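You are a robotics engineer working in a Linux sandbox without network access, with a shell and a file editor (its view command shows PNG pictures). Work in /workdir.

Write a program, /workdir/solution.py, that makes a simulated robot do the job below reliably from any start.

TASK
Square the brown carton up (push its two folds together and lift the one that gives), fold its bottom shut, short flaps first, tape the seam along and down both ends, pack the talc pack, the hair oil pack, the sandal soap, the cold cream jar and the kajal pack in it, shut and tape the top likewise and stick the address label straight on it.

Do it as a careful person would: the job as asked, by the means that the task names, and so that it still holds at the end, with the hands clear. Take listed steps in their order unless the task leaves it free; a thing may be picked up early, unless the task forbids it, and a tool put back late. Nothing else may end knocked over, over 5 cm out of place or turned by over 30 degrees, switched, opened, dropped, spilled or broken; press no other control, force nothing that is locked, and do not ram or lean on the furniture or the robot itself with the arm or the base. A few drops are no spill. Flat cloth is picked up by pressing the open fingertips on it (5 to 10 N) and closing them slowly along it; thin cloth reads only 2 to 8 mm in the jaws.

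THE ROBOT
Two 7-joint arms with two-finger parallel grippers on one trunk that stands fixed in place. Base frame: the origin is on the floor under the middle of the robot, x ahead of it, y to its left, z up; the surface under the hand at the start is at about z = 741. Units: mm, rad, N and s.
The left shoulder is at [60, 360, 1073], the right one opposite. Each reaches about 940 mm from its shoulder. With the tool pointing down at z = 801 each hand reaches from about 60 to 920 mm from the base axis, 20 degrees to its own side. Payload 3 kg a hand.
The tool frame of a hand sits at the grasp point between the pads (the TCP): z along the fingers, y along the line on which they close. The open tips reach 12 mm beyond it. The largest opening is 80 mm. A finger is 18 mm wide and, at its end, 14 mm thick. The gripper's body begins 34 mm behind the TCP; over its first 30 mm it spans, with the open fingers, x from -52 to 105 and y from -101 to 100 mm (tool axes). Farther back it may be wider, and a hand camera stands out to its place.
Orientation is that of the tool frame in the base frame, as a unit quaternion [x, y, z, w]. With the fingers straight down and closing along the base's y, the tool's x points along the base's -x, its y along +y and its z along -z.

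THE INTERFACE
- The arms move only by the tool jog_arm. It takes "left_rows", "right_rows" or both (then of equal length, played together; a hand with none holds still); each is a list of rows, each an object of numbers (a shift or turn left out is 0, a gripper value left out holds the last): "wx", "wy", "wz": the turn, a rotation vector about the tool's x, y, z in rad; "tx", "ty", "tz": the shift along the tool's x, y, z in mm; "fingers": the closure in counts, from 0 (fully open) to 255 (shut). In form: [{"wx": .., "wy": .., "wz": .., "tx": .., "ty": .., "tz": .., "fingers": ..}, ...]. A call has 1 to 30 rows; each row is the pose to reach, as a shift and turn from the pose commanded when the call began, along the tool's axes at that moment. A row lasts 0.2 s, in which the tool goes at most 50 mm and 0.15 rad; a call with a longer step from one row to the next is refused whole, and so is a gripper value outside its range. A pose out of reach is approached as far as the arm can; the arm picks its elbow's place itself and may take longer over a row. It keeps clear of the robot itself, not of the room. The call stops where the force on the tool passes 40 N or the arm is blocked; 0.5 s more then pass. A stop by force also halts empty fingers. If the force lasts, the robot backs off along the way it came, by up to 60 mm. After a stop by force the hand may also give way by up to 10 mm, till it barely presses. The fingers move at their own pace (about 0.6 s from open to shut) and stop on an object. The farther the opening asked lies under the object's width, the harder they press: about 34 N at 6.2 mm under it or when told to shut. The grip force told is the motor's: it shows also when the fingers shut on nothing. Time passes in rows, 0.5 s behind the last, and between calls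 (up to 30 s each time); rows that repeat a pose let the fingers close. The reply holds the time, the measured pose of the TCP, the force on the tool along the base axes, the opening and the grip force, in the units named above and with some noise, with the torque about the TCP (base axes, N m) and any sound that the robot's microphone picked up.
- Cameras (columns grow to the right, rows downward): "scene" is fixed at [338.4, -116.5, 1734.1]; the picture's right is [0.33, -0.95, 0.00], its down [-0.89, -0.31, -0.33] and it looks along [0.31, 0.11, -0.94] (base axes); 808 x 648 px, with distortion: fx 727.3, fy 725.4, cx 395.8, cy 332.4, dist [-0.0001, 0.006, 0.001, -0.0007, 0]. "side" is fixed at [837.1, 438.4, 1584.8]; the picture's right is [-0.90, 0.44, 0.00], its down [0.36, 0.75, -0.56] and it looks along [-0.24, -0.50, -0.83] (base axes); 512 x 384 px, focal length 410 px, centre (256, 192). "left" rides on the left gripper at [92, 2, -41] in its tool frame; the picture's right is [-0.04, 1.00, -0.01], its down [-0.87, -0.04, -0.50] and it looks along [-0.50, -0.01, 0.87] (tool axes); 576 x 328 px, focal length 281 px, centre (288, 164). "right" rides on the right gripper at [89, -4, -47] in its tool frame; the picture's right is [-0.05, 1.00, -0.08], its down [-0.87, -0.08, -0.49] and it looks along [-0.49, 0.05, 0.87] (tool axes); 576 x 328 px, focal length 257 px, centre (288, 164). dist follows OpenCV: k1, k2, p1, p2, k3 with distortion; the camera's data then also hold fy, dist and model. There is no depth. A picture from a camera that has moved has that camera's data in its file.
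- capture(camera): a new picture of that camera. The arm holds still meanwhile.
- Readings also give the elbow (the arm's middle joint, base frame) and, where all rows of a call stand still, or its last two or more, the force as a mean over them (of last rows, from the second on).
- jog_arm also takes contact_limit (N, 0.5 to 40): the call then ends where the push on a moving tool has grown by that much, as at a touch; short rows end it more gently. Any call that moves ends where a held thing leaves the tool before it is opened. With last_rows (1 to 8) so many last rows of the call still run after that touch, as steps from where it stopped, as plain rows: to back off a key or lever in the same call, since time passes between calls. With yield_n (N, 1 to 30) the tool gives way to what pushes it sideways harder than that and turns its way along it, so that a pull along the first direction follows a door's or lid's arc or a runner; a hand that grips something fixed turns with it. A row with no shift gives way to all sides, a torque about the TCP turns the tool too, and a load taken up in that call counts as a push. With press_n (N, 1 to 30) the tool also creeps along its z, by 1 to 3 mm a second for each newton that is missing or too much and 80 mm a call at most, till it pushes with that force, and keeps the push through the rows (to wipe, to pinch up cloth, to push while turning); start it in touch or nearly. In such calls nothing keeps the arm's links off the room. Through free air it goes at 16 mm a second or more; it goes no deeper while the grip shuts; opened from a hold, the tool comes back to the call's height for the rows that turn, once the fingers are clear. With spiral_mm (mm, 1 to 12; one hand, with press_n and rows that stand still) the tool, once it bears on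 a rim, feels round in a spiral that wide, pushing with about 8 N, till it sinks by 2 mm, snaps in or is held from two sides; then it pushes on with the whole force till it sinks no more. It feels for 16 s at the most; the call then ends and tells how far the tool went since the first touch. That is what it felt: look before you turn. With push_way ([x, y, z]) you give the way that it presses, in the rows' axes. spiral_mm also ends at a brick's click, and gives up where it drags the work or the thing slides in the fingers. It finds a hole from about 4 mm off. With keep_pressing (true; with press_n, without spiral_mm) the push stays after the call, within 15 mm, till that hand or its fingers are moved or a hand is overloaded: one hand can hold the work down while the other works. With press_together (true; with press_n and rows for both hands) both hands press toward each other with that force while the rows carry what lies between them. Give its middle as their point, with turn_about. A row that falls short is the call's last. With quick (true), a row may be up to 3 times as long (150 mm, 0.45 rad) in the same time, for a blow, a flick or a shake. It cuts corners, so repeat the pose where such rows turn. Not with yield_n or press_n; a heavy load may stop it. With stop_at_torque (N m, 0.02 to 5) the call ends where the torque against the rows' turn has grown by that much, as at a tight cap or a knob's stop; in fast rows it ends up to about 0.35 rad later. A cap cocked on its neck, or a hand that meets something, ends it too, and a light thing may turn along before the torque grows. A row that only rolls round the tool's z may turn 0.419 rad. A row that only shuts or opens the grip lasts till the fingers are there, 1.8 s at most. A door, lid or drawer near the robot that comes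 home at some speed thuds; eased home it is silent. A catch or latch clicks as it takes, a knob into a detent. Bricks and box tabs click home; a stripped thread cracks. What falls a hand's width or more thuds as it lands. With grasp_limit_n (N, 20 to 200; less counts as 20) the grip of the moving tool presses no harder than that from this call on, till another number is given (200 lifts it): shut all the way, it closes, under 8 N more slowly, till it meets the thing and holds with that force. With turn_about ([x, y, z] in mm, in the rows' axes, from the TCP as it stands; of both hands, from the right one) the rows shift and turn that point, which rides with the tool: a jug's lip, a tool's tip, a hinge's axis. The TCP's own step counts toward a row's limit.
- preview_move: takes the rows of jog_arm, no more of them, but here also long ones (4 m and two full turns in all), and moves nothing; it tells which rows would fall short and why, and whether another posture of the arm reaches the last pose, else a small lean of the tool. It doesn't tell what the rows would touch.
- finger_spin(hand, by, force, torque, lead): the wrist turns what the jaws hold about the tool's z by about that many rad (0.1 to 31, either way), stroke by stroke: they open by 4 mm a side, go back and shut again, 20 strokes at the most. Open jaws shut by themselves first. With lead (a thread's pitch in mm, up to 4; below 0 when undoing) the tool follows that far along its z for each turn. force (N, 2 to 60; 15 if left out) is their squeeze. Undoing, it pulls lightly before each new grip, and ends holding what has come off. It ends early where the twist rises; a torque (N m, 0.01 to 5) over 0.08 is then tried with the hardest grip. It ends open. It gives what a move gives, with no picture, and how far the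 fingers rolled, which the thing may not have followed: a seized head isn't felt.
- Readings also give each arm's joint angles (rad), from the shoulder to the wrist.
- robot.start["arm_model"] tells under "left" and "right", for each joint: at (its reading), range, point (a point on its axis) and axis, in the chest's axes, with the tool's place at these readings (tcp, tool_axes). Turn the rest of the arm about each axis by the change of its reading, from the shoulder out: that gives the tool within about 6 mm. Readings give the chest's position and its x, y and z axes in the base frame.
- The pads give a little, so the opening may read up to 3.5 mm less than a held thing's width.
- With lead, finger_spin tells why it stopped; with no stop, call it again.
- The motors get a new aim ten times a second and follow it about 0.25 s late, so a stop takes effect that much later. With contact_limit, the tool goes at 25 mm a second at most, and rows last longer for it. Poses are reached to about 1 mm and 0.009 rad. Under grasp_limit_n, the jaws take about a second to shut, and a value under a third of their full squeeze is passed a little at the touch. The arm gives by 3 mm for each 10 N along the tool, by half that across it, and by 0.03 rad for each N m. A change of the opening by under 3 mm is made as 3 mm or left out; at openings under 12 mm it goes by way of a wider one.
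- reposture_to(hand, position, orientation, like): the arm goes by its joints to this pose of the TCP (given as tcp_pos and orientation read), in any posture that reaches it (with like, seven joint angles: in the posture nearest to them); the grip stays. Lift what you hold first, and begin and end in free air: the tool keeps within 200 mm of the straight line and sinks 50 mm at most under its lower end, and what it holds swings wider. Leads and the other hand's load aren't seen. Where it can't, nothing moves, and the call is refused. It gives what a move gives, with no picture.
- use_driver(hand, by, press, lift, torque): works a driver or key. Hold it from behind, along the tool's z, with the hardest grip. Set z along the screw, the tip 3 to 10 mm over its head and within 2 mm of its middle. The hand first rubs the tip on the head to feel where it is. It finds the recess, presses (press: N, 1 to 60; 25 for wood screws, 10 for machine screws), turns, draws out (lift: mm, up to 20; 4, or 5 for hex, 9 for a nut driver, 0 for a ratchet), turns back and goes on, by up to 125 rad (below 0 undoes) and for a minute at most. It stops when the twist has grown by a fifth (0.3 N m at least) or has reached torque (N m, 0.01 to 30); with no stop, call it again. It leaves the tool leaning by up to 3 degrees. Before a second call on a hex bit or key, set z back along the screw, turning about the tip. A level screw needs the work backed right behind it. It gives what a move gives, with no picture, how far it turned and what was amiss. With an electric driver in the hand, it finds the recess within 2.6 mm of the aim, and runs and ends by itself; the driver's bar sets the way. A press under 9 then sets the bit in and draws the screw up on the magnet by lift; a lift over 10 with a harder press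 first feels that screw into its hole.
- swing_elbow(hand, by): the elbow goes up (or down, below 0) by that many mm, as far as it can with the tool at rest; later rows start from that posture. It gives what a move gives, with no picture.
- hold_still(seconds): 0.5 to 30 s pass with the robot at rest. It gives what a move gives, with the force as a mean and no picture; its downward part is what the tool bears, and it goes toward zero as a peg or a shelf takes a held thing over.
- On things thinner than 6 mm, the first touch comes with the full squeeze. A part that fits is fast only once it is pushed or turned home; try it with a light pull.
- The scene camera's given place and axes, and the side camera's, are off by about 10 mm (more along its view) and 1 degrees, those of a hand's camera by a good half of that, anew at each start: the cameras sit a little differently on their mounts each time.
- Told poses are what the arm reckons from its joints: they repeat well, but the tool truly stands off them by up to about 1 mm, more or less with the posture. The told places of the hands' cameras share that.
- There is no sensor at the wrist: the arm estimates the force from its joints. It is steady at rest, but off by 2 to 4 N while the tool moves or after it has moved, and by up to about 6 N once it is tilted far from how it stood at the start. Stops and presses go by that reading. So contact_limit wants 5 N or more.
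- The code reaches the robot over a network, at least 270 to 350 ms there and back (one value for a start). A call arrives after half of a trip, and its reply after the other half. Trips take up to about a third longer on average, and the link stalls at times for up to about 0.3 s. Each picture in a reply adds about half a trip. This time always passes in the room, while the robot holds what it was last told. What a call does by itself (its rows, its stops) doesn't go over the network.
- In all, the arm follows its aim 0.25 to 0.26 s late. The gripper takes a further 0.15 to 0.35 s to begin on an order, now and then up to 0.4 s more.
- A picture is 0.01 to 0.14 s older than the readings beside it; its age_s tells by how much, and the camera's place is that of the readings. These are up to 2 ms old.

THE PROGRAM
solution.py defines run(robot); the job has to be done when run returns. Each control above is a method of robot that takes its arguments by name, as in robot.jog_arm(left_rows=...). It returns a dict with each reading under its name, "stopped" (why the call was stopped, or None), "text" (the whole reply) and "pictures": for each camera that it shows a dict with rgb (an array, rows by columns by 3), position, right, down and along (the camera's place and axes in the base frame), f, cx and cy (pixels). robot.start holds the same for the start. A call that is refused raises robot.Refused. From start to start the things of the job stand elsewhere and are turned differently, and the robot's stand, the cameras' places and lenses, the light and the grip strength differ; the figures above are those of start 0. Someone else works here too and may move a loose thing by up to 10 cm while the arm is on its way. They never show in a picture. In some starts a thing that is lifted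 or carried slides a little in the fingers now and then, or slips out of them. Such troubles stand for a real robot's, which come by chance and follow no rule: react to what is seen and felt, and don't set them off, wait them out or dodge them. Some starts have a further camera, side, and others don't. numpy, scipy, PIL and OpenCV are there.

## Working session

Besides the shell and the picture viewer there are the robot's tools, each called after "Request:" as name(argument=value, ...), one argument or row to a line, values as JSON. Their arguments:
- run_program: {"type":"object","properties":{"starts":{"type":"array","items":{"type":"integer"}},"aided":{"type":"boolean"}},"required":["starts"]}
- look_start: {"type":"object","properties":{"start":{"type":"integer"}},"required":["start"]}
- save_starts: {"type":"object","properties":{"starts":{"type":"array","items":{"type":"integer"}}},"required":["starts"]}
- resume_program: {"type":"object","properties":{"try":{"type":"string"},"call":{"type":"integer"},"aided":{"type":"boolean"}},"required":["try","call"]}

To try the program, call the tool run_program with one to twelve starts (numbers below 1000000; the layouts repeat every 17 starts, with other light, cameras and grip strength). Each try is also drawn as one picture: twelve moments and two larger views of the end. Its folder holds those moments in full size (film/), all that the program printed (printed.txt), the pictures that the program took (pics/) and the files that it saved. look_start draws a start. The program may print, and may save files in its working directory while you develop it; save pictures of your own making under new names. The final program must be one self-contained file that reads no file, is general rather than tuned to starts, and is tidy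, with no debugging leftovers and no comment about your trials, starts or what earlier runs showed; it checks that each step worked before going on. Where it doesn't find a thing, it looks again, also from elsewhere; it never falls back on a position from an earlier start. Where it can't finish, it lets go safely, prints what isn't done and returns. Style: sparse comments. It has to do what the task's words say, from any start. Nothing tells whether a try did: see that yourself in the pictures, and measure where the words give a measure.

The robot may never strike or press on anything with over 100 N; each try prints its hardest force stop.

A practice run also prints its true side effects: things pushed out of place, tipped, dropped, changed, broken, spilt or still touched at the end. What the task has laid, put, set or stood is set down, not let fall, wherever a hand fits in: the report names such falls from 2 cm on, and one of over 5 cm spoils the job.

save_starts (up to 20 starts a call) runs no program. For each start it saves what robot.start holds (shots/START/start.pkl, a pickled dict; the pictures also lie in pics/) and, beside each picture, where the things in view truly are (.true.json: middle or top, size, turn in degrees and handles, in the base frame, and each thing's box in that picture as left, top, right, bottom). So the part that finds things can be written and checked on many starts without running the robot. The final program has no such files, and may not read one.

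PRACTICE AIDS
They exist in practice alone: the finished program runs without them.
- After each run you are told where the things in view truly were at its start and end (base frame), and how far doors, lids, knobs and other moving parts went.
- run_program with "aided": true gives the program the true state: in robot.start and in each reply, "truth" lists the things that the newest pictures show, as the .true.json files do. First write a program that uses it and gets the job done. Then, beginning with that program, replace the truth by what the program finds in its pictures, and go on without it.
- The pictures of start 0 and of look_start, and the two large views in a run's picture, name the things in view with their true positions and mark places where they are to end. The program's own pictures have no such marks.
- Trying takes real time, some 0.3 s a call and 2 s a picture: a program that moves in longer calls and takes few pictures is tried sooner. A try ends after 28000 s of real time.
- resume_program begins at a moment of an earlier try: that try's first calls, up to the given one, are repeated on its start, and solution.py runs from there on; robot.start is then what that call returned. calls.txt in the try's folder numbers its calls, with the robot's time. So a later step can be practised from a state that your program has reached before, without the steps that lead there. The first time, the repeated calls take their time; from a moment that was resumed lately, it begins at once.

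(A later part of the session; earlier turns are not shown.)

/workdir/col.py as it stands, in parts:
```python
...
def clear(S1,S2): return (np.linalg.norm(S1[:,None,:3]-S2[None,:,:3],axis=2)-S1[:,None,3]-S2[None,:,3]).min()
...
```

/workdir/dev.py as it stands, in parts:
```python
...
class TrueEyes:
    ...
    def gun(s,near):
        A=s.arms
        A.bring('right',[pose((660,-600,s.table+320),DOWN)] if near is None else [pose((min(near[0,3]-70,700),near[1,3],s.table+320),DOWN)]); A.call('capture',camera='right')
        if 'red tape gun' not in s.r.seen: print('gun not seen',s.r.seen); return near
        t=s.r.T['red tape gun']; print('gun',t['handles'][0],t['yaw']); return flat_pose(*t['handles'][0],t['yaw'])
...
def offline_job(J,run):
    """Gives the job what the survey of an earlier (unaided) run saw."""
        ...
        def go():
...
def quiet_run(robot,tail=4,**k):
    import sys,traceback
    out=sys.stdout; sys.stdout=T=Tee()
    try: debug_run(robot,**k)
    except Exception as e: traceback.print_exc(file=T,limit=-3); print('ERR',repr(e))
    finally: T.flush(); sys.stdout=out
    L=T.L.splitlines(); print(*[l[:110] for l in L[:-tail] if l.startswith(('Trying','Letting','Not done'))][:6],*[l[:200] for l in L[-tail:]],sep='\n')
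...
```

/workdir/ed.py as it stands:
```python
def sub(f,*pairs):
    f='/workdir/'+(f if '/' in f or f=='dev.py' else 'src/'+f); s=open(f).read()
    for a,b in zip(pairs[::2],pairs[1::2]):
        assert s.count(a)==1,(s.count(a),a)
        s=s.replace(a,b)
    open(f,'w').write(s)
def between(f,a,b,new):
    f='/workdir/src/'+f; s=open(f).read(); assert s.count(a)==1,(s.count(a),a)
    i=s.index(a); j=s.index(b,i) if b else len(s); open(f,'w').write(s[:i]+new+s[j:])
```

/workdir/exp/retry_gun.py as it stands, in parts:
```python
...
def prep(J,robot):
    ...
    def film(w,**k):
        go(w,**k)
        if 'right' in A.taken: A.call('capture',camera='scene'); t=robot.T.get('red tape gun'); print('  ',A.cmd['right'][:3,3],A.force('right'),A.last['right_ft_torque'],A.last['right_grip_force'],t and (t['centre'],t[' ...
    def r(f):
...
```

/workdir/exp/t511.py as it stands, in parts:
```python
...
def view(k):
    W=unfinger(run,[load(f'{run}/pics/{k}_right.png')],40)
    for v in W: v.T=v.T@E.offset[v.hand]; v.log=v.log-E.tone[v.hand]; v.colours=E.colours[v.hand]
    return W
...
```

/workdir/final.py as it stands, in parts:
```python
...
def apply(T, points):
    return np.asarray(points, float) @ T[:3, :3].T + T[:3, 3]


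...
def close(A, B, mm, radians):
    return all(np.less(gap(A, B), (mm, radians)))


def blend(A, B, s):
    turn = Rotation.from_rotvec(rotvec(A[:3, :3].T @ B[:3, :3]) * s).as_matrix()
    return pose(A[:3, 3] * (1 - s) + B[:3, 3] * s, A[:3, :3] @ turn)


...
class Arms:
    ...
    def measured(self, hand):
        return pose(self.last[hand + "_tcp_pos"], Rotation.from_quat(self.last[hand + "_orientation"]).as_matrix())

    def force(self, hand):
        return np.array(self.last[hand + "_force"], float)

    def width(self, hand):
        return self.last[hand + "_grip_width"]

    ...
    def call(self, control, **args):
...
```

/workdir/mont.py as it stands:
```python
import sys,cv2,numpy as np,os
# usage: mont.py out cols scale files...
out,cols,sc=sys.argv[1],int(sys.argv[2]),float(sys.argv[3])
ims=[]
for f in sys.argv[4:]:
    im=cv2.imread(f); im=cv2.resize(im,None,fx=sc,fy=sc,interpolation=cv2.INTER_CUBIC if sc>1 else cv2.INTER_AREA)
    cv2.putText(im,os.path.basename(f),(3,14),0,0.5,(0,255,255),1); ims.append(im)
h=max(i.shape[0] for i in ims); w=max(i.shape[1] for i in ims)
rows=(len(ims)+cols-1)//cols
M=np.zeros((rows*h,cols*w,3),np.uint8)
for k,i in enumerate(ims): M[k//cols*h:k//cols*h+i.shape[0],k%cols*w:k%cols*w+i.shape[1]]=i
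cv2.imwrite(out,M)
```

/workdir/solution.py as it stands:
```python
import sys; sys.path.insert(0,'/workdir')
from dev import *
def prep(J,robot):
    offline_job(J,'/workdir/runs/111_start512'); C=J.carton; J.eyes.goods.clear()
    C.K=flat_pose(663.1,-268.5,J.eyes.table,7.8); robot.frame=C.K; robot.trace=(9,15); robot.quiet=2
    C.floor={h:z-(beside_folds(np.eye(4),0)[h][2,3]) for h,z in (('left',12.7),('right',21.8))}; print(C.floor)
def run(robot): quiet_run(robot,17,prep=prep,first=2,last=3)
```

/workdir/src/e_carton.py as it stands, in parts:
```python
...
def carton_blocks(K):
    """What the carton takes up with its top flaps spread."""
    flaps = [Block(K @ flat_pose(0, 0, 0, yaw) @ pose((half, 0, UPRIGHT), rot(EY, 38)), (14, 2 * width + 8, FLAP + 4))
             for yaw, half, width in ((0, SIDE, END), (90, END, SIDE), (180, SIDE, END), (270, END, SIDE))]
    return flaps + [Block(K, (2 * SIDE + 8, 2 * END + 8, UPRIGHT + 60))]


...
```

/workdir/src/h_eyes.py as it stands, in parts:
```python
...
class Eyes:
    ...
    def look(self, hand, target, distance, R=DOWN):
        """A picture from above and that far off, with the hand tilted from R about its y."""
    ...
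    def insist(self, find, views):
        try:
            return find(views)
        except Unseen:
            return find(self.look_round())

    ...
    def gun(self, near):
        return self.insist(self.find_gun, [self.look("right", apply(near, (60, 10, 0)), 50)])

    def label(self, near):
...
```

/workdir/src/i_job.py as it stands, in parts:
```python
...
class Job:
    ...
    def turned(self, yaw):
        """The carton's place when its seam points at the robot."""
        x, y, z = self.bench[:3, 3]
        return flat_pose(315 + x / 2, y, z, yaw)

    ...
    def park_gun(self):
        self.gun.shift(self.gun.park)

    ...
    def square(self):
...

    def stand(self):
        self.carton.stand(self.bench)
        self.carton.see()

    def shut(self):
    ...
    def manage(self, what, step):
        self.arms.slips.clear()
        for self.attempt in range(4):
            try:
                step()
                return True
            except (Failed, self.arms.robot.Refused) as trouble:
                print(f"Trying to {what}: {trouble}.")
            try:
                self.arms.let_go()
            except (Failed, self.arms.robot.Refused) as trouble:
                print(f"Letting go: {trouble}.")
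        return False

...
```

Request:
resume_program(
  try="111_start512",
  call=77,
  aided=true,
)

```text
start 512: the program ran to its end; ended at 266 s after 40 calls; force stops 0; side effects: none; picture: runs/115_start512/film.png
truly, at the start (base frame, mm): brown carton middle [727.0, -17.0, 732.0], turned -100.0 degrees; talc pack middle [886.0, 201.0, 744.0], turned -164.0 degrees; brown carton inside top [685.0, -10.0, 809.0], turned -100.0 degrees; hair oil pack middle [556.0, 155.0, 747.0], turned -70.0 degrees; sandal soap middle [542.0, 331.0, 743.0], turned 0.0 degrees; cold cream jar middle [632.0, 384.0, 748.0], turned 25.0 degrees; kajal pack middle [672.0, 253.0, 740.0], turned 150.0 degrees; address label middle [774.0, 313.0, 805.0], turned -83.0 degrees; brown carton back bottom flap middle [616.0, -150.0, 741.0], turned to 0.0 degrees (shut 90.0, open 0.0); brown carton right bottom flap middle [614.0, -185.0, 735.0], turned to -0.0 degrees (shut 90.0, open 0.0); brown carton front bottom flap middle [642.0, -3.0, 732.0], turned to 0.0 degrees (shut 90.0, open 0.0); brown carton left bottom flap middle [652.0, 31.0, 739.0], turned to 0.0 degrees (shut 90.0, open 0.0); brown carton back wall middle [701.0, -165.0, 741.0], turned to 178.0 degrees (shut 90.0, open 0.0); brown carton left wall middle [733.0, 17.0, 739.0], turned to 2.0 degrees (shut 90.0, open 0.0); label feeder middle [800.0, 316.0, 768.0], turned -83.0 degrees; brown carton back top flap middle [786.0, -180.0, 741.0], turned to 0.0 degrees (shut 90.0, open 0.0)
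truly, at the end (base frame, mm): brown carton middle [581.0, -251.0, 854.0], turned -82.0 degrees; talc pack middle [886.0, 201.0, 744.0], turned -164.0 degrees; brown carton inside top [657.0, -241.0, 896.0], turned -82.0 degrees; hair oil pack middle [556.0, 155.0, 747.0], turned -70.0 degrees; sandal soap middle [542.0, 331.0, 743.0], turned 0.0 degrees; cold cream jar middle [632.0, 384.0, 748.0], turned 25.0 degrees; kajal pack middle [672.0, 253.0, 740.0], turned 150.0 degrees; address label middle [774.0, 313.0, 805.0], turned -83.0 degrees; brown carton right bottom flap middle [672.0, -351.0, 937.0], turned to 0.5 degrees (shut 90.0, open 0.0); brown carton left bottom flap middle [642.0, -130.0, 937.0], turned to -0.3 degrees (shut 90.0, open 0.0); brown carton right wall middle [672.0, -351.0, 854.0], turned to 90.1 degrees (shut 90.0, open 0.0); brown carton back bottom flap middle [733.0, -230.0, 941.0], turned to 0.0 degrees (shut 90.0, open 0.0); brown carton front bottom flap middle [582.0, -251.0, 941.0], turned to 0.8 degrees (shut 90.0, open 0.0); brown carton left wall middle [642.0, -130.0, 854.0], turned to 90.1 degrees (shut 90.0, open 0.0); brown carton back wall middle [733.0, -230.0, 854.0], turned to 89.9 degrees (shut 90.0, open 0.0); brown carton right top flap middle [672.0, -351.0, 772.0], turned to 0.6 degrees (shut 90.0, open 0.0)
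truly, parts that move: brown carton back bottom flap turns from 90 (shut) to 0 (open) degrees: 0 at the start, 0 to 0 on the way, 0 at the end; brown carton right bottom flap turns from 90 (shut) to 0 (open) degrees: -0 at the start, -0 to 0.5 on the way, 0.5 at the end; brown carton front bottom flap turns from 90 (shut) to 0 (open) degrees: 0 at the start, 0 to 0.9 on the way, 0.8 at the end; brown carton left bottom flap turns from 90 (shut) to 0 (open) degrees: 0 at the start, -0.3 to 0 on the way, -0.3 at the end; brown carton back wall turns from 90 (shut) to 0 (open) degrees: 178 at the start, 47.7 to 178 on the way, 89.9 at the end; brown carton left wall turns from 90 (shut) to 0 (open) degrees: 2 at the start, 2 to 132.3 on the way, 90.1 at the end; brown carton back top flap turns from 90 (shut) to 0 (open) degrees: 0 at the start, 0 to 0.4 on the way, 0.4 at the end; brown carton left top flap turns from 90 (shut) to 0 (open) degrees: -0.1 at the start, -0.1 to -0.1 on the way, -0.1 at the end
{'left': np.float64(2.6377547570169355), 'right': np.float64(0.89879441669801)}
== 2 square the carton up [0] 160s real 0
   [4] see carton 668 -287 9 [7] q89 e(-1.5 0.2 0.3) a7 
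[9] L -2.2 192.2 40.8 F 1.7 1.6 -0.8 | R 5.4 -191.6 68.4 F 1.6 -2.5 -0.5 | a=7 3.7 -18.9 12.2 yaw91 xz-0 zz0  
[10] L 0.0 174.9 12.6 F 1.1 14.4 0.3 | R 4.7 -166.5 81.4 F 2.2 -12.5 2.2 | a=22 3.7 -15.5 31.3 yaw91 xz0 zz-0  
[11] L -0.2 172.0 14.2 F 2.9 15.8 -1.6 | R 4.7 -155.1 107.9 F 3.3 -11.8 3.9 | a=35 3.5 -11.4 45.8 yaw91 xz1 zz-0  
[12] L 2.6 111.5 15.0 F 1.4 7.4 -1.0 | R 1.6 -103.5 171.1 F 0.7 -5.1 10.0 | a=98 3.3 -28.6 80.6 yaw90 xz2 zz-0  
[13] L -0.3 302.3 296.5 F 3.0 -1.4 0.0 | R 1.7 -101.4 171.4 F 0.7 -2.1 10.0 | a=97 2.6 -27.3 77.3 yaw90 xz-0 zz-0  
[14] L 0.2 302.1 296.8 F 2.9 0.0 -0.1 | R 0.6 -4.1 135.8 F 1.8 -1.4 3.2 | a=132 1.9 28.6 58.1 yaw90 xz-0 zz-0  
[15] L 0.2 302.4 296.8 F 3.3 -0.3 -0.2 | R 1.5 -114.1 171.2 F 1.0 -0.0 2.7 | a=88 2.4 -25.1 77.9 yaw90 xz-0 zz-0  
   [23] see carton 670 -309 8 [75] q94 e(-1.0 0.6 0.2) a75 
== 3 stand it bottom up [23] 225s real 45
   [40] see carton 657 -240 8 [174   0   1   1   1   1] q79 e(-0.2 0.5 0.1) a90 
The parcel is packed, taped and labelled.
END 265.4 80
```

Request:
resume_program(
  try="111_start512",
  call=107,
  aided=true,
)

```text
start 512: the program ran to its end; ended at 332 s after 39 calls; force stops 0; side effects: none; picture: runs/116_start512/film.png
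truly, at the start (base frame, mm): brown carton middle [727.0, -17.0, 732.0], turned -100.0 degrees; talc pack middle [886.0, 201.0, 744.0], turned -164.0 degrees; brown carton inside top [685.0, -10.0, 809.0], turned -100.0 degrees; hair oil pack middle [556.0, 155.0, 747.0], turned -70.0 degrees; sandal soap middle [542.0, 331.0, 743.0], turned 0.0 degrees; cold cream jar middle [632.0, 384.0, 748.0], turned 25.0 degrees; kajal pack middle [672.0, 253.0, 740.0], turned 150.0 degrees; address label middle [774.0, 313.0, 805.0], turned -83.0 degrees; brown carton back bottom flap middle [616.0, -150.0, 741.0], turned to 0.0 degrees (shut 90.0, open 0.0); brown carton right bottom flap middle [614.0, -185.0, 735.0], turned to -0.0 degrees (shut 90.0, open 0.0); brown carton front bottom flap middle [642.0, -3.0, 732.0], turned to 0.0 degrees (shut 90.0, open 0.0); brown carton left bottom flap middle [652.0, 31.0, 739.0], turned to 0.0 degrees (shut 90.0, open 0.0); brown carton back wall middle [701.0, -165.0, 741.0], turned to 178.0 degrees (shut 90.0, open 0.0); brown carton left wall middle [733.0, 17.0, 739.0], turned to 2.0 degrees (shut 90.0, open 0.0); label feeder middle [800.0, 316.0, 768.0], turned -83.0 degrees; brown carton back top flap middle [786.0, -180.0, 741.0], turned to 0.0 degrees (shut 90.0, open 0.0)
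truly, at the end (base frame, mm): brown carton middle [580.0, -251.0, 854.0], turned -82.0 degrees; talc pack middle [886.0, 201.0, 744.0], turned -164.0 degrees; brown carton inside top [656.0, -241.0, 896.0], turned -82.0 degrees; hair oil pack middle [556.0, 155.0, 747.0], turned -70.0 degrees; sandal soap middle [542.0, 331.0, 743.0], turned 0.0 degrees; cold cream jar middle [632.0, 384.0, 748.0], turned 25.0 degrees; kajal pack middle [672.0, 253.0, 740.0], turned 150.0 degrees; address label middle [774.0, 313.0, 805.0], turned -83.0 degrees; brown carton right bottom flap middle [672.0, -351.0, 937.0], turned to 0.5 degrees (shut 90.0, open 0.0); brown carton left bottom flap middle [641.0, -130.0, 937.0], turned to -0.3 degrees (shut 90.0, open 0.0); brown carton right wall middle [672.0, -351.0, 854.0], turned to 89.8 degrees (shut 90.0, open 0.0); brown carton back bottom flap middle [732.0, -230.0, 941.0], turned to 0.1 degrees (shut 90.0, open 0.0); brown carton front bottom flap middle [581.0, -251.0, 941.0], turned to 0.7 degrees (shut 90.0, open 0.0); brown carton left wall middle [641.0, -130.0, 854.0], turned to 89.8 degrees (shut 90.0, open 0.0); brown carton back wall middle [732.0, -230.0, 854.0], turned to 90.2 degrees (shut 90.0, open 0.0); brown carton right top flap middle [672.0, -351.0, 772.0], turned to 0.5 degrees (shut 90.0, open 0.0)
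truly, parts that move: brown carton back bottom flap turns from 90 (shut) to 0 (open) degrees: 0 at the start, 0 to 0.1 on the way, 0.1 at the end; brown carton right bottom flap turns from 90 (shut) to 0 (open) degrees: -0 at the start, -0 to 0.5 on the way, 0.5 at the end; brown carton front bottom flap turns from 90 (shut) to 0 (open) degrees: 0 at the start, 0 to 0.9 on the way, 0.7 at the end; brown carton left bottom flap turns from 90 (shut) to 0 (open) degrees: 0 at the start, -0.3 to 0 on the way, -0.3 at the end; brown carton back wall turns from 90 (shut) to 0 (open) degrees: 178 at the start, 47.9 to 178 on the way, 90.2 at the end; brown carton left wall turns from 90 (shut) to 0 (open) degrees: 2 at the start, 2 to 104 on the way, 89.8 at the end; brown carton back top flap turns from 90 (shut) to 0 (open) degrees: 0 at the start, 0 to 0.1 on the way, 0.1 at the end; brown carton left top flap turns from 90 (shut) to 0 (open) degrees: -0.1 at the start, -0.1 to -0.1 on the way, -0.1 at the end
{'left': np.float64(2.6377547570169355), 'right': np.float64(0.89879441669801)}
== 2 square the carton up [0] 236s real 0
   [4] see carton 664 -283 9 [42] q88 e(-1.2 0.3 0.3) a42 
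[9] L -3.5 177.5 41.0 F 2.5 -0.7 1.2 | R 1.6 -168.9 149.7 F -1.3 -1.6 -0.6 | a=42 0.5 -14.9 52.5 yaw90 xz-0 zz0  
[10] L -2.8 161.5 15.8 F 1.1 4.0 -1.5 | R 1.2 -152.3 125.4 F 2.1 -4.4 1.8 | a=44 0.3 -15.3 55.5 yaw91 xz0 zz0  
[11] L 0.9 109.4 15.8 F 2.4 6.2 -0.9 | R 2.0 -101.2 170.4 F -0.9 -3.1 4.8 | a=101 2.3 -30.4 79.9 yaw90 xz2 zz-0  
[12] L -0.2 301.7 296.7 F 1.1 -0.6 -0.6 | R 2.3 -99.8 170.1 F 0.9 -1.6 7.0 | a=100 1.9 -29.8 76.4 yaw91 xz-0 zz-0  
[13] L -0.2 301.8 297.4 F 2.1 -0.4 -2.0 | R 2.0 -4.0 136.0 F 1.7 -0.1 2.0 | a=132 2.3 29.5 58.3 yaw90 xz-0 zz-0  
[14] L -0.2 301.9 297.5 F 2.5 -0.6 -1.7 | R 2.0 -114.0 171.6 F 1.0 -1.4 4.2 | a=87 2.5 -25.1 77.6 yaw90 xz-0 zz0  
[15] L -0.1 301.8 297.4 F 2.2 -0.7 -1.8 | R 1.8 -167.6 206.2 F 0.7 0.3 -0.1 | a=74 2.1 -42.1 74.8 yaw90 xz0 zz0  
   [22] see carton 670 -309 8 [74] q91 e(-1.0 0.9 0.2) a74 
== 3 stand it bottom up [22] 292s real 36
   [39] see carton 656 -240 8 [174   0   1   1   1   1] q80 e(-0.3 0.5 0.3) a90 
The parcel is packed, taped and labelled.
END 331.8 70
```

```bash
cd /workdir; cat v/p1.txt | cut -c1-900; echo; tail -n 3 v/p2.txt | cut -c1-700; echo; cut -c1-200 runs/111_start521/printed.txt; cat src/f_tape.py; ls runs/111_start521/pics | grep png | tail -32 | tr '\n' ' '; tail -n 215 runs/111_start521/calls.txt | awk '{printf "%s:%d%s ", $1,$2,($4=="jog_arm"?"":substr($4,1,1))}'
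```

```text
401 5 10s; 401 6 10s; 401 5 10s; 404 4 5s; 404 3 4s; 404 5 5s; 408 1 1s; 408 1 1s; 408 1 1s; 409 9 26s; 409 8 19s; 409 8 13s; 410 5 4s; 410 5 3s; 410 5 4s; 411 3 5s; 411 4 7s; 411 3 5s; 412 4 4s; 412 4 3s; 412 4 3s; 415 3 5s; 415 3 4s; 415 3 3s; 402 4 3s; 402 5 5s; 402 5 4s; 403 6 4s; 403 6 5s; 403 6 4s; 405 14 0 | Sr:oil>640,20 Dr:talc>848,-109 Sr:talc>640,240 Dr:sandal>785,-19 Dl:sandal>777,-5 Dr:sandal>757,-1 Sl:oil>780,260 Dl:kajal>665,30 Sl:cream>680,160 Sr:sandal>600,60 | ok Sl:oil>640,240 ok ok ok Sl:kajal>660,20 ok 30s
405 14 1 | Sr:oil>640,20 Dr:talc>848,-112 Sr:talc>640,240 Dr:sandal>786,-19 Dr:sandal>778,-7 Dr:sandal>756,-5 Dr:sandal>782,-3 Sl:oil>780,260 Dl:kajal>667,29 Sl:cream>680,160 Sl:talc>620,260 Sl:kajal>600,160 Sr:sandal>660,20 | Sl:talc>740,-60 ok Sl:oil>620,240 ok ok ok ok 50s
405 8 12s; 406 5 4s; 406 5 4s; 406 5 4s; 407 3 3s; 407 4 3s; 407 3 4s; 413 5 4s; 413 5 3s; 413 6 4s; 414 2 1s; 414 2 2s; 414 2 2s; 416 4 3s; 416 4 3s; 416 4 3s; 417 6 6s; 417 6 6s; 417 6 6s; 

510 1 1s; 510 1 1s; 510 1 1s; 510 1 1s; 511 9 23s; 511 1 1 | Sr:sandal>700,20 Dr:talc>827,-77 Dr:talc>794,-83 Sl:sandal>700,80 Dl:oil>732,6 Sl:oil>620,260 Sl:kajal>600,100 Sl:sandal>740,240 Sr:talc>700,40 | ok ok Sl:sandal>700,80 ok ok ok 27s
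511 1 2 | Sr:sandal>700,20 Dr:talc>828,-76 Dr:talc>796,-82 Sl:sandal>700,80 Dl:oil>751,31 Sl:oil>620,260 Sl:kajal>600,80 Sl:sandal>740,240 Sr:talc>700,40 | ok ok Sl:sandal>700,60 ok ok ok 27s
511 8 12s; 512 5 4s; 512 5 4s; 512 5 4s; 512 5 3s; 513 4 3s; 513 3 2s; 513 4 5s; 513 4 4s; 514 4 3s; 514 4 3s; 514 4 3s; 514 4 3s; 515 6 4s; 515 5 4s; 515 5 4s; 515 5 4s; 516 2 2s; 516 2 2s; 516 2 2s; 516 2 2s; 517 3 4s; 517 3 6s; 517 3 5s; 517 3 5s; 518 4 3s; 518 4 3s; 518 4 2s; 518 4 2s; 519 6 5s; 519 5 4s; 519 5 5s; 519 6 5s; 520 5 13s; 520 5 12s; 520 6 13s; 520 5 12s; 521 4 4s; 521 5 4s; 521 5 4s; 521 5 4s; 

Trying to tape the top: what the right hand held has slipped out.
Trying to tape the top: what the right hand held has slipped out.
Trying to tape the top: what the right hand held has slipped out.
The parcel is packed, taped and labelled.


# ---------------------------------------------------------------- the tape gun
# Its frame lies in the middle of the handle, x toward the head, z up as it lies.

HANDLE_Z = 29.0
ROLLER = pose((234, -32, 0))
NOSE = np.vstack([drum(234, -32, 12, (-25, 25)), (236, -39, -HANDLE_Z)])
TAPING_GRIP = pose((53, 0, 0), rot(EY, 9) @ DOWN)
SLIDING_GRIPS = [pose((x, 0, 0), rot(EX, roll) @ rot(EY, -lean) @ DOWN) for roll in (0, -13, 13) for x, lean in ((53, 6), (20, 22))]
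LOWERING = ((10, 40, 380), (32, 95, 306), (32, 85, 280), (26, 10, 258), (18, -60, 202), (4, -44, 50))
STRIP = 18  # The tape is heard to rip once for each 19 mm.


def gun_blocks(G):
    parts = (((7, 0), (132, 26, 44)), ((133, 26), (110, 110, 60)), ((210, -20), (76, 54, 58)))
    return [Block(G @ pose((*at, -HANDLE_Z)), size) for at, size in parts]


def rearing(G):
    """Stands the gun up with its nose on the table; lifted level, it would pivot between the fingers."""
    reared, way = G @ pose((-60, 0, 0), rot(EY, 50) @ rot(EX, 70) @ TAPING_GRIP[:3, :3]), []
    for s in np.linspace(0, 1, 14):
        T = shifted(blend(G @ TAPING_GRIP, reared, s), 200 * s * (2 - s) * EY)
        lowest = apply(T @ inv(TAPING_GRIP), NOSE)[:, 2].min()
        way.append(shifted(T, (G[2, 3] - HANDLE_Z - lowest + 3 + 8 * s * s) * EZ))
    return way


def end_grip(facing, lean=0, x=-44, height=24):
    return pose((x, 0, height - HANDLE_Z), rot(EY, -lean) @ rot(EZ, facing) @ DOWN)


def rolling(K, y, z, angle, longer=0):
    """The hand that has the roller there over the seam, with the gun that steep."""
    x = -cos(angle) * EY - sin(angle) * EZ
    return K @ pose((0, y, z) - longer * x, np.column_stack([x, np.cross(-EX, x), -EX])) @ inv(ROLLER) @ TAPING_GRIP


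class Gun:
    def __init__(self, arms, eyes):
        self.arms, self.eyes = arms, eyes
        self.G = self.home = self.park = self.roller = None
        self.laid = 0

    def take(self, grip, then, force=200):
        arms, G = self.arms, self.G
        arms.bring("right", [G @ grip, then], 50)
        arms.go({"right": shifted(G @ grip, 45 * EZ)})
        arms.go({"right": G @ grip}, step=5, contact_limit=12)
        arms.take("right", 22, force)

    def lay(self, grip, goal):
        self.arms.set_down("right", goal @ grip, 33)
        self.G, self.eyes.fixed["gun"] = goal, gun_blocks(goal)

    def shift(self, goal):
        for _ in range(6):
            self.G, flipped = self.eyes.gun(self.G)
            if close(self.G, goal, 12, 0.08) and not flipped:
                return
            grip = next((g for room, g in product((0.05, -0.01), SLIDING_GRIPS)
                         if self.arms.reaches("right", [self.G @ g, goal @ g], room)), None)
            if flipped or grip is None or not any(close(self.G, G, 120, 0.7) for G in (self.home, self.park)):
                self.retrieve(flipped)
            else:
                self.take(grip, goal @ grip)
                self.arms.go({"right": [shifted(G @ grip, 18 * EZ) for G in (self.G, goal)]}, step=12, turn=0.06)
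                self.lay(grip, goal)
        raise Failed("the tape gun doesn't stay where it is laid")

    def retrieve(self, flipped):
        """Takes a fallen gun lightly by its handle's end, so that it hangs and can be laid down any way round."""
        arms, G, park = self.arms, self.G, self.park
        for lean, facing in product((0, -14), (0, 180)):
            grip = end_grip(facing, lean)
            hand = outline(arms.chain["right"], G @ grip, 50)
            if clearance(hand, self.eyes.fixed["carton"]) > 0 and hand[:, 1].min() > park[1, 3] - 140 and arms.reaches("right", [G @ grip]):
                break
        else:
            return self.drag(flipped)
        height = 390 if G[1, 3] < park[1, 3] + 300 else 590
        down = [park @ end_grip(facing + 180 * flipped, *place) for place in LOWERING]
        hanging, turned = (pose((620, park[1, 3] + 110, self.eyes.table + height), T[:3, :3]) for T in (G @ end_grip(facing), down[0]))
        self.take(grip, hanging, 20)
        arms.go({"right": [arms.above("right", G @ grip), hanging]}, step=12, turn=0.06)
        arms.bring("right", [turned] + down, step=20, turn=0.08)
        arms.go({"right": down}, step=10, turn=0.05)
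        self.lay(end_grip(facing + 180 * flipped, height=HANDLE_Z), park)

    def drag(self, flipped):
        """Draws it into the open with the fingertips on its head."""
        arms, G = self.arms, self.G
        head = apply(G, (130, -20 if flipped else 26, 57 - HANDLE_Z))
        out = (head - arms.chain["right"].shoulder) * (1, 1, 0)
        lean = np.clip((np.linalg.norm(out) - 815) / 3.5, 0, 20)
        touch = flat_pose(*head, heading(out)) @ pose((-30, 0, 0), rot(EY, -lean) @ DOWN) @ pose((0, 0, -12))
        dx, dy, _ = self.park[:3, 3] + (50, 75, 0) - apply(G, (60, 0, 0))
        way = [np.array([min(dx, 0) / 4, dy, 0]), np.array([dx, dy, 0])]
        arms.bring("right", [touch] + [shifted(touch, by) for by in way], 0)
        arms.go({"right": shifted(touch, 16 * EZ)}, step=25)
        arms.move({"right": shifted(touch, -14 * EZ)}, step=3, contact_limit=5)
        arms.move({"right": [arms.cmd["right"]] * 7 + [shifted(arms.cmd["right"], by) for by in way]}, step=6, press_n=10)
        self.G = shifted(G, way[-1])

    def tape(self, K):
        """K lies on the carton's top. The left hand holds the flaps down astride the seam, and later the carton beside it."""
        arms = self.arms
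        self.shift(self.park)
        self.take(TAPING_GRIP, rearing(self.G)[-1])
        park, up = self.G, rearing(self.G)
        aloft = pose((*up[-1][:2, 3], K[2, 3] + 230), rolling(K, 0, 0, 70)[:3, :3])
        astride = K @ pose((0, 60, 0), rot(EX, 48) @ aim(-EY, -EZ)) @ pose((-9, 0, -12))
        beside = K @ pose((64, 22, 0), rot(EZ, -90) @ rot(EX, 48) @ aim(-EY, -EZ) @ rot(EX, -20)) @ pose((-9, 14, -12))
        arms.go({"right": up + [aloft]}, step=20, turn=0.06)
        arms.bring("left", [astride, beside], 80)
        arms.go({"left": shifted(astride, 75 * EZ)})
        self.hold_down(astride)
        stroke = [rolling(K, *p) for p in ((-140, 45, 120), (-140, -45, 145), (-END, 12, 100), (END, 12, 65), (126, -42, 14))]
        arms.bring("right", stroke, step=25, turn=0.08)
        arms.go({"right": stroke[:2]}, step=20, turn=0.08)
        try:
            self.lay_strip(K, astride, beside)
        finally:
            if "right" in arms.taken:
                y, z, angle = self.roller
                arms.go({"right": [rolling(K, 1.2 * y, z, angle), rolling(K, 1.2 * y, 70, 80)][int(abs(y) < END - 5):]}, step=12, turn=0.08)
                arms.bring("right", [aloft] + up[::-4], step=25, turn=0.08)
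                arms.go({"left": shifted(arms.cmd["left"], 80 * EZ)}, step=15)
                arms.go({"right": [shifted(T, 13 * EZ) for T in up[::-1]]}, step=20, turn=0.08)
                self.lay(TAPING_GRIP, park)

    def hold_down(self, touch):
        arms = self.arms
        free = arms.force("left")[2]
        for depth in range(8, 24, 3):
            arms.go({"left": shifted(touch, -depth * EZ)}, step=6)
            if arms.force("left")[2] - free > 21:
                break

    def lay_strip(self, K, astride, beside):
        """Up the far end, along the seam and down the near end; then the gun tips onto its blade.
        It points at what it presses, since a push across it pries the fingers open."""
        arms, before, longer = self.arms, self.laid, 0
        lightest = 3.5 if before else -1.0

        def roll(*places):
            arms.heard, self.roller = [], places[-1]
            try:
                arms.go({"right": [rolling(K, *p, longer) for p in places]}, step=7, turn=0.06)
            finally:
                self.laid += arms.heard.count("rip")

        def stick(place, stations, first, depth, ends=()):
            """Rolls from station to station, pressing deeper wherever no tape is heard to come off."""
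            deepest = 12
            for k, station in enumerate(stations, first):
                enough = min(self.laid, k) + 1
                for trial in np.arange(depth, deepest):
                    roll(place(station, trial))
                    if k < before:
                        self.laid = before
                    if self.laid >= enough:
                        depth, deepest = trial, min(trial + 6, 12)
                        break
                print(f" {station:.0f}:{trial:.0f}:{self.laid}", end="")  # DEBUG
                if self.laid < k:
                    raise Failed("the tape doesn't come off the gun")
            if self.laid == k:  # Two rips may sound as one.
                roll(*[place(s, depth + 2) for s in (*ends, station)])
            self.laid = max(k + 1, before)
            return depth

        def top(y, depth):
            return y, 12 - depth, np.interp(y, (-105, 0, 100), (100, 90, 70))

        seam = np.linspace(-105, 105, 12)
        depth = stick(lambda z, d: (d - 126, z, 145), (-45, -28, -11), 0, 1.5 if before else -8, (-49,))
        roll((depth - 129, -5, 145))
        longer = max(-depth, 0)
        roll((-125, 8, 130), (-120, 13, 115), (-END, 14, 100))
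        depth = stick(top, seam[:4], 3, lightest)
        arms.go({"left": [shifted(T, 25 * EZ) for T in (astride, beside)]}, step=20, opening=(80, 0))
        self.hold_down(beside)
        stick(top, seam[4:], 7, depth)
        roll((END, 14, 58), (125, 11, 44), (131, 2, 28), (131, -11, 14))
        depth = stick(lambda z, d: (126 - d, z, 14), (-11, -27, -42), 15, lightest, (-47,))
        for angle in range(34, 70, 5):
            roll((126 - depth, -42, angle))
            if "snap" in arms.heard:
                break
        print(" cut", angle)  # DEBUG
466_right.png 475_right.png 487_left.png 492_left.png 497_right.png 511_right.png 519_right.png 530_right.png 540_left.png 544_right.png 575_left.png 578_right.png 588_left.png 591_right.png 593_right.png 606_right.png 615_right.png 623_right.png 634_right.png 652_right.png 654_left.png 656_right.png 659_right.png 735_left.png 739_right.png 751_left.png 754_right.png 757_left.png 764_right.png 778_right.png 798_right.png 810_right.png 531:1245c 532:1248 533:1248c 534:1250 535:1253 536:1255 537:1257 538:1261 539:1263 540:1265 541:1268 542:1270 543:1273 544:1276 545:1276c 546:1279 547:1282 548:1285 549:1287 550:1294 551:1296 552:1299 553:1301 554:1302c 555:1304 556:1307 557:1309 558:1316 559:1323 560:1325 561:1327 562:1327c 563:1329 564:1332 565:1335 566:1338 567:1340 568:1342 569:1344 570:1346 571:1348 572:1349c 573:1351 574:1353 575:1356 576:1359 577:1366 578:1368 579:1374r 580:1375 581:1382 582:1389 583:1390 584:1391 585:1393 586:1395 587:1397 588:1402r 589:1404 590:1404c 591:1409 592:1409c 593:1413 594:1413c 595:1416 596:1417c 597:1419 598:1422 599:1424 600:1426 601:1433 602:1437 603:1440r 604:1441 605:1443 606:1446 607:1448 608:1449 609:1452 610:1456 611:1457 612:1459 613:1460 614:1461 615:1462 616:1463 617:1464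 618:1465 619:1466 620:1467 621:1468 622:1469 623:1471 624:1472 625:1473 626:1479 627:1481 628:1482 629:1483 630:1484 631:1485 632:1487 633:1489 634:1492 635:1494 636:1495 637:1496 638:1497 639:1498 640:1500 641:1502 642:1503 643:1505 644:1507 645:1509 646:1511 647:1513 648:1520 649:1521 650:1522 651:1523 652:1524 653:1525 654:1527 655:1528 656:1531 657:1532 658:1534 659:1535 660:1540 661:1543 662:1545 663:1552 664:1555 665:1556 666:1558 667:1560 668:1562 669:1564 670:1566 671:1566c 672:1568 673:1571 674:1572c 675:1576r 676:1579 677:1583r 678:1585 679:1588 680:1589 681:1592 682:1598 683:1601 684:1603 685:1604 686:1605c 687:1608 688:1610 689:1610c 690:1615r 691:1616 692:1617c 693:1620 694:1623 695:1626 696:1628 697:1634 698:1635 699:1635c 700:1639 701:1641 702:1645 703:1647 704:1654 705:1655 706:1656 707:1659 708:1661 709:1663 710:1668 711:1671 712:1671c 713:1673 714:1676 715:1677 716:1678 717:1679 718:1681 719:1682 720:1684 721:1685 722:1687 723:1688 724:1690 725:1691 726:1692 727:1694 728:1695 729:1697 730:1700r 731:1701 732:1702c 733:1704 734:1706 735:1708 736:1710 737:1715 738:1716 739:1718 740:1719 741:1721 742:1723 743:1725 744:1726c 745:1728 
```

```bash
cd /workdir && python3 mont.py v/a.png 3 0.9 runs/111_start521/pics/{593,606,615,623,634,652}_right.png
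```

```text
(no output)
```

View /workdir/v/a.png

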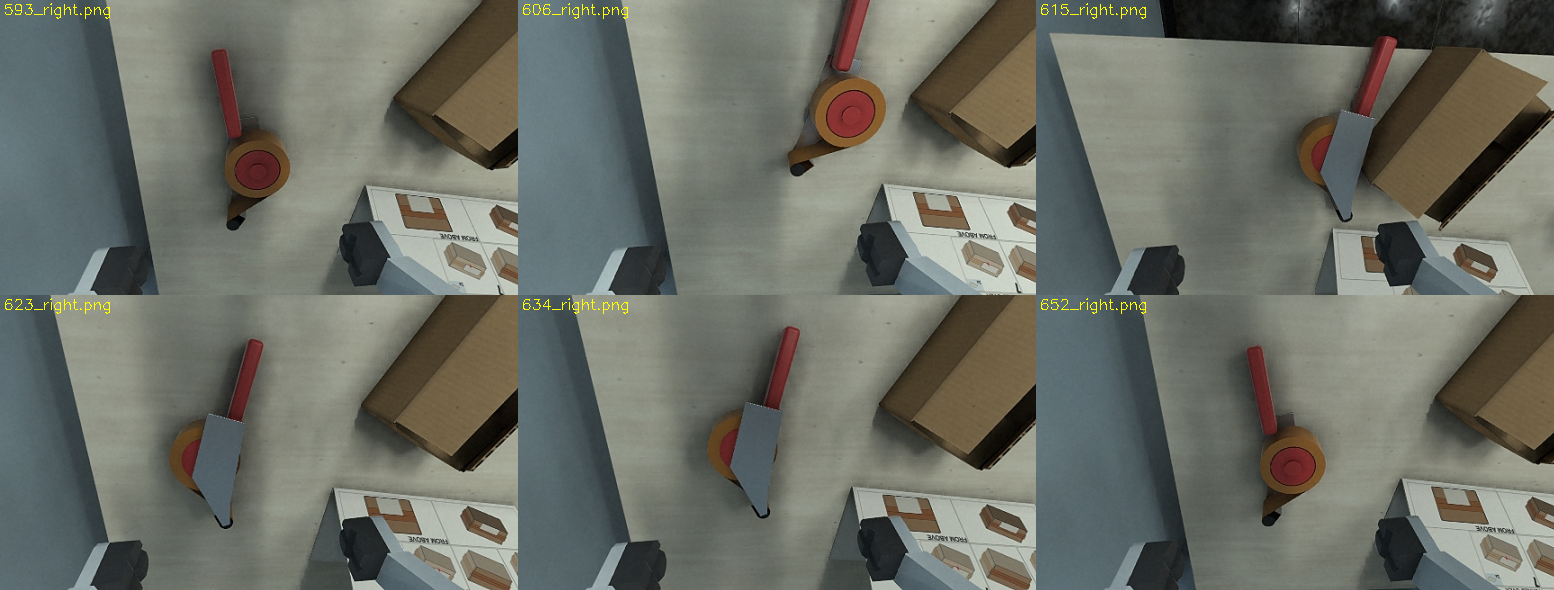

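```bash
cd /workdir && cat > exp/g521.py <<'E'
import sys; sys.path.insert(0,'/workdir')
from dev import *
def prep(J,robot):
    offline_job(J,f'/workdir/runs/111_start521'); C=J.carton; C.K=J.turned(51); C.top=UPRIGHT; C.flaps=np.array([50,87,50,87.])
    J.eyes.fixed['carton']=carton_blocks(C.K); J.eyes.goods.clear(); A=J.arms; go=A.go
    def film(w,**k):
        if 'right' not in A.taken: return go(w,**k)
        for T in ([w['right']] if isinstance(w['right'],np.ndarray) else w['right']):
            T0=A.cmd['right']; n=int(gap(T0,T)[0]/110)+1
            for i in range(n):
                go({'right':blend(T0,T,(i+1)/n)},**k)
                A.call('capture',camera='right'); A.call('capture',camera='scene'); t=robot.T.get('red tape gun'); d=np.subtract(t['handles'][0],A.measured('right')[:3,3])
                print('  ',A.cmd['right'][:3,3].round(),A.force('right')[2],A.last['right_grip_force'],A.width('right'),d.round(),round(np.linalg.norm(d),1))
    A.go=film; J.park_gun()
def run(robot): quiet_run(robot,24,prep=prep,first=5,last=4)
E
cp exp/g521.py solution.py; (python3 exp/plansim2.py '10[34]_*' 'range(10,15)' > v/p1.txt 2>&1 &)
```

```text
(no output)
```

Request:
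resume_program(
  try="111_start521",
  call=543,
  aided=true,
)

```text
start 521: the program ran to its end; ended at 1286 s after 7 calls; force stops 0; side effects: parcel gun is still touched; picture: runs/117_start521/film.png
truly, at the start (base frame, mm): brown carton middle [766.0, -186.0, 735.0], turned -102.0 degrees; talc pack middle [652.0, 193.0, 749.0], turned -105.0 degrees; brown carton inside top [724.0, -178.0, 812.0], turned -102.0 degrees; hair oil pack middle [638.0, 47.0, 752.0], turned -121.0 degrees; sandal soap middle [746.0, 90.0, 748.0], turned -70.0 degrees; cold cream jar middle [760.0, 238.0, 751.0], turned 52.0 degrees; kajal pack middle [826.0, 2.0, 744.0], turned -104.0 degrees; address label middle [865.0, 155.0, 809.0], turned -71.0 degrees; brown carton back bottom flap middle [650.0, -315.0, 745.0], turned to 0.0 degrees (shut 90.0, open 0.0); brown carton front bottom flap middle [681.0, -169.0, 735.0], turned to 0.0 degrees (shut 90.0, open 0.0); brown carton left bottom flap middle [692.0, -135.0, 742.0], turned to 0.0 degrees (shut 90.0, open 0.0); brown carton back wall middle [735.0, -333.0, 745.0], turned to 178.0 degrees (shut 90.0, open 0.0); brown carton left wall middle [773.0, -152.0, 742.0], turned to 2.0 degrees (shut 90.0, open 0.0)
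truly, at the end (base frame, mm): brown carton middle [695.0, -222.0, 784.0], turned -39.0 degrees; talc pack middle [708.0, -325.0, 757.0], turned -131.0 degrees; brown carton inside top [647.0, -282.0, 742.0], turned -39.0 degrees; hair oil pack middle [598.0, -228.0, 760.0], turned -130.0 degrees; sandal soap middle [650.0, -270.0, 751.0], turned -130.0 degrees; cold cream jar middle [650.0, -267.0, 783.0], turned 78.0 degrees; kajal pack middle [698.0, -315.0, 782.0], turned -131.0 degrees; address label middle [865.0, 155.0, 809.0], turned -71.0 degrees; red tape gun middle [511.0, -449.0, 767.0], turned -29.0 degrees; brown carton back wall middle [598.0, -342.0, 784.0], turned to 90.2 degrees (shut 90.0, open 0.0); brown carton left wall middle [560.0, -212.0, 784.0], turned to 89.8 degrees (shut 90.0, open 0.0); brown carton back bottom flap middle [622.0, -312.0, 735.0], turned to 90.0 degrees (shut 90.0, open 0.0); brown carton left bottom flap middle [589.0, -236.0, 739.0], turned to 89.7 degrees (shut 90.0, open 0.0); brown carton back top flap middle [616.0, -320.0, 858.0], turned to 47.1 degrees (shut 90.0, open 0.0); brown carton left top flap middle [589.0, -236.0, 830.0], turned to 86.7 degrees (shut 90.0, open 0.0); brown carton front bottom flap middle [671.0, -252.0, 735.0], turned to 90.0 degrees (shut 90.0, open 0.0)
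truly, parts that move: brown carton back bottom flap turns from 90 (shut) to 0 (open) degrees: 0 at the start, 0 to 90.3 on the way, 90 at the end; brown carton front bottom flap turns from 90 (shut) to 0 (open) degrees: 0 at the start, 0 to 90.3 on the way, 90 at the end; brown carton left bottom flap turns from 90 (shut) to 0 (open) degrees: 0 at the start, 0 to 101.3 on the way, 89.7 at the end; brown carton back wall turns from 90 (shut) to 0 (open) degrees: 178 at the start, 47.4 to 178 on the way, 90.2 at the end; brown carton left wall turns from 90 (shut) to 0 (open) degrees: 2 at the start, 2 to 132.6 on the way, 89.8 at the end; brown carton left top flap turns from 90 (shut) to 0 (open) degrees: 0 at the start, -34 to 106.5 on the way, 86.7 at the end; brown carton front top flap turns from 90 (shut) to 0 (open) degrees: 0 at the start, -34.6 to 90 on the way, 47 at the end; brown carton back top flap turns from 90 (shut) to 0 (open) degrees: 0 at the start, -44 to 89.8 on the way, 47.1 at the end
   [2] see tape gun 442 -399 328 [1] q100 e(-1.5 21.4 -8.0)
Traceback (most recent call last):
  File "/workdir/src/f_tape.py", line 85, in retrieve
    self.take(grip, hanging, 20)
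    ~~~~~~~~~^^^^^^^^^^^^^^^^^^^
  File "/workdir/src/f_tape.py", line 51, in take
    arms.take("right", 22, force)
    ~~~~~~~~~^^^^^^^^^^^^^^^^^^^^
  File "/workdir/src/b_arms.py", line 92, in take
    raise Failed(f"the {hand} hand has missed its hold")
dev.Failed: the right hand has missed its hold
ERR Failed('the right hand has missed its hold')
```

```bash
cd /workdir && ls runs/117_start521/pics | grep png; python3 mont.py v/a.png 3 1 $(ls runs/117_start521/pics/*.png | tail -1) $(ls runs/117_start521/film/* | tail -n 1) $(ls runs/117_start521/film/* | tail -n 3 | head -1)
```

```text
603_right.png
```

View /workdir/v/a.png

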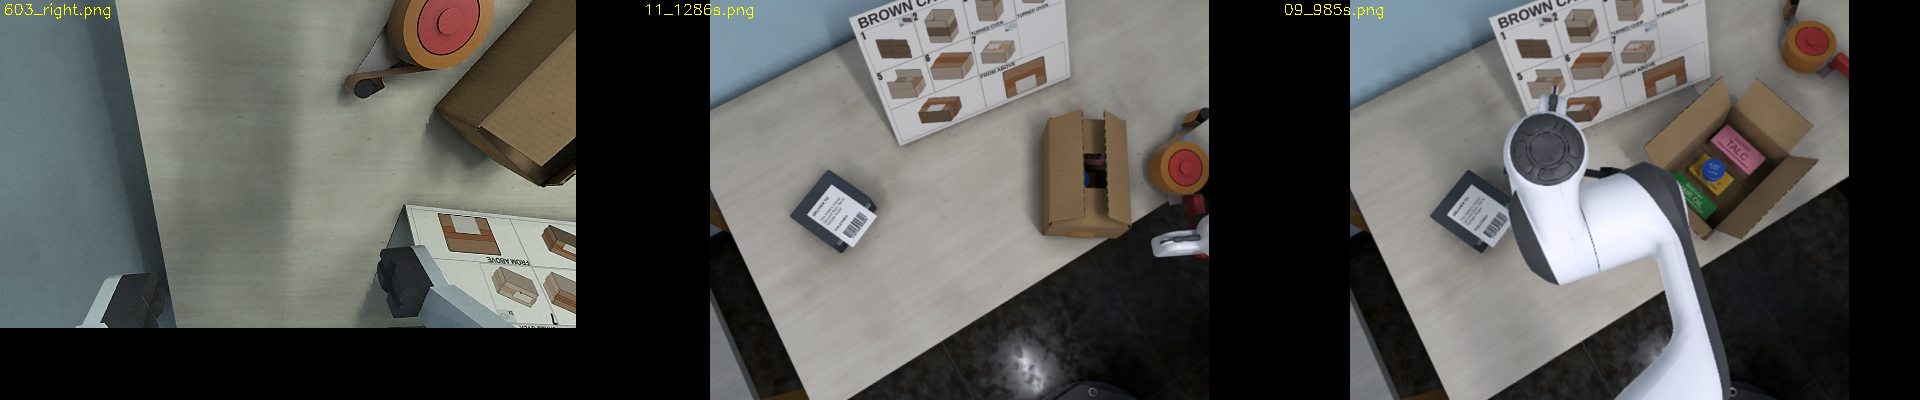

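```bash
cd /workdir && python3 - <<'E'
from ed import *
sub('src/h_eyes.py','''        return self.insist(self.find_gun, [self.look("right", apply(near, (60, 10, 0)), 50)])
''','''        """Looks again until the whole gun is in view."""
        for _ in range(3):
            G, flipped = self.insist(self.find_gun, [self.look("right", apply(near, (60, 10, 0)), 50)])
            if close(G, near, 50, 0.5):
                break
            near = G
        return G, flipped
''')
sub('src/i_job.py','''    def stand(self):
''','''    def stand(self):
        if self.attempt:
            self.square()
''','''        self.arms.slips.clear()
        for self.attempt in range(4):
            try:
''','''        """Tries a step four times, and up to eight where things slip from the hand."""
        self.arms.slips.clear()
        for self.attempt in range(8):
            if self.attempt >= 4 + len(self.arms.slips):
                break
            try:
''')
E
```

```text
(no output)
```

Request:
resume_program(
  try="111_start521",
  call=543,
  aided=true,
)

```text
start 521: the program ran to its end; ended at 1380 s after 81 calls; force stops 0; side effects: none; picture: runs/118_start521/film.png
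truly, at the start (base frame, mm): brown carton middle [766.0, -186.0, 735.0], turned -102.0 degrees; talc pack middle [652.0, 193.0, 749.0], turned -105.0 degrees; brown carton inside top [724.0, -178.0, 812.0], turned -102.0 degrees; hair oil pack middle [638.0, 47.0, 752.0], turned -121.0 degrees; sandal soap middle [746.0, 90.0, 748.0], turned -70.0 degrees; cold cream jar middle [760.0, 238.0, 751.0], turned 52.0 degrees; kajal pack middle [826.0, 2.0, 744.0], turned -104.0 degrees; address label middle [865.0, 155.0, 809.0], turned -71.0 degrees; brown carton back bottom flap middle [650.0, -315.0, 745.0], turned to 0.0 degrees (shut 90.0, open 0.0); brown carton front bottom flap middle [681.0, -169.0, 735.0], turned to 0.0 degrees (shut 90.0, open 0.0); brown carton left bottom flap middle [692.0, -135.0, 742.0], turned to 0.0 degrees (shut 90.0, open 0.0); brown carton back wall middle [735.0, -333.0, 745.0], turned to 178.0 degrees (shut 90.0, open 0.0); brown carton left wall middle [773.0, -152.0, 742.0], turned to 2.0 degrees (shut 90.0, open 0.0)
truly, at the end (base frame, mm): brown carton middle [695.0, -222.0, 784.0], turned -39.0 degrees; talc pack middle [708.0, -325.0, 757.0], turned -131.0 degrees; sandal soap middle [650.0, -270.0, 751.0], turned -130.0 degrees; cold cream jar middle [650.0, -267.0, 783.0], turned 78.0 degrees; kajal pack middle [698.0, -315.0, 782.0], turned -131.0 degrees; address label middle [865.0, 155.0, 809.0], turned -71.0 degrees; red tape gun middle [739.0, -665.0, 763.0], turned 5.0 degrees; brown carton back top flap middle [616.0, -320.0, 858.0], turned to 47.1 degrees (shut 90.0, open 0.0); brown carton right top flap middle [704.0, -328.0, 830.0], turned to 86.7 degrees (shut 90.0, open 0.0); brown carton right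 wall middle [733.0, -353.0, 784.0], turned to 89.8 degrees (shut 90.0, open 0.0); brown carton back wall middle [598.0, -342.0, 784.0], turned to 90.2 degrees (shut 90.0, open 0.0)
truly, parts that move: brown carton back bottom flap turns from 90 (shut) to 0 (open) degrees: 0 at the start, 0 to 90 on the way, 90 at the end; brown carton front bottom flap turns from 90 (shut) to 0 (open) degrees: 0 at the start, 0 to 0 on the way, 0 at the end; brown carton left bottom flap turns from 90 (shut) to 0 (open) degrees: 0 at the start, 0 to 0 on the way, 0 at the end; brown carton back wall turns from 90 (shut) to 0 (open) degrees: 178 at the start, 90.2 to 178 on the way, 90.2 at the end; brown carton left wall turns from 90 (shut) to 0 (open) degrees: 2 at the start, 2 to 89.8 on the way, 89.8 at the end; brown carton back top flap turns from 90 (shut) to 0 (open) degrees: 47.1 at the start, 47.1 to 47.1 on the way, 47.1 at the end; brown carton right top flap turns from 90 (shut) to 0 (open) degrees: 86.7 at the start, 86.7 to 86.7 on the way, 86.7 at the end; brown carton right wall turns from 90 (shut) to 0 (open) degrees: 89.8 at the start, 89.8 to 89.8 on the way, 89.8 at the end
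   [33] slid red tape gun [ 3.3 -0.4 -0.1  0.8  0.4  0.2] 17.2
   [ 690. -687. 1114.] -3.6 17.2 22.1 [ 12.   0. -54.] 55.4
   [36] slid red tape gun [18.8 -0.4  0.9  6.8 -0.8  0.6] 21.7
   [ 745. -682. 1040.] -2.6 21.7 21.9 [ 25.   2. -49.] 55.1
   [39] slid red tape gun [ 2.9 -0.1  0.8  1.5  0.4 -0.1] 21.8
   [ 735. -683. 1014.] -3.4 21.8 21.9 [ 24.   2. -49.] 55.0
   [42] slid red tape gun [-29.2  -0.4  -0.7 -11.1   0.2   0.8] 21.6
   [ 660. -689.  992.] 1.9 21.6 22.1 [ 30.   2. -47.] 55.8
   [45] slid red tape gun [-64.6  -0.9 -21.4 -25.5  -0.5  -5.9] 22.0
   [ 590. -695.  936.] 1.3 22.0 22.1 [ 45.   3. -38.] 58.7
   [48] slid red tape gun [-47.6  -4.2 -46.6 -19.6  -2.1 -15.1] 20.3
   [ 598. -695.  860.] 0.4 20.3 22.3 [ 55.   2. -25.] 60.7
   [51] slid red tape gun [-18.    5.6 -53.1  -6.2   2.1 -18. ] 19.1
   [ 606. -694.  784.] -0.3 19.1 22.1 [ 58.   5. -13.] 59.6
   [54] slid red tape gun [ -1.6  -0.7 -12.4  -1.   -0.3  -4.9] 19.4
   [ 606. -694.  779.] 1.6 19.4 22.1 [ 58.   4. -12.] 59.3
   [57] slid red tape gun [ -0.6   1.1 -13.8  -0.5   0.3  -5.3] 19.3
   [62] see tape gun 665 -691 5 [0] q86 e(2.2 0.2 0.0)
   [ 718. -686.  781.] -4.4 42.9 22.1 [-54.  -4.  -2.] 54.4
   [ 703. -685.  781.] -1.8 43.1 22.1 [-54.  -6.  -2.] 54.4
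   [ 703. -685.  779.] -1.9 43.3 22.1 [-54.  -5.  -2.] 54.5
   [81] see tape gun 649 -690 5 [0] q90 e(2.2 -0.2 0.1)
The parcel is packed, taped and labelled.
END 1379.1 0
```

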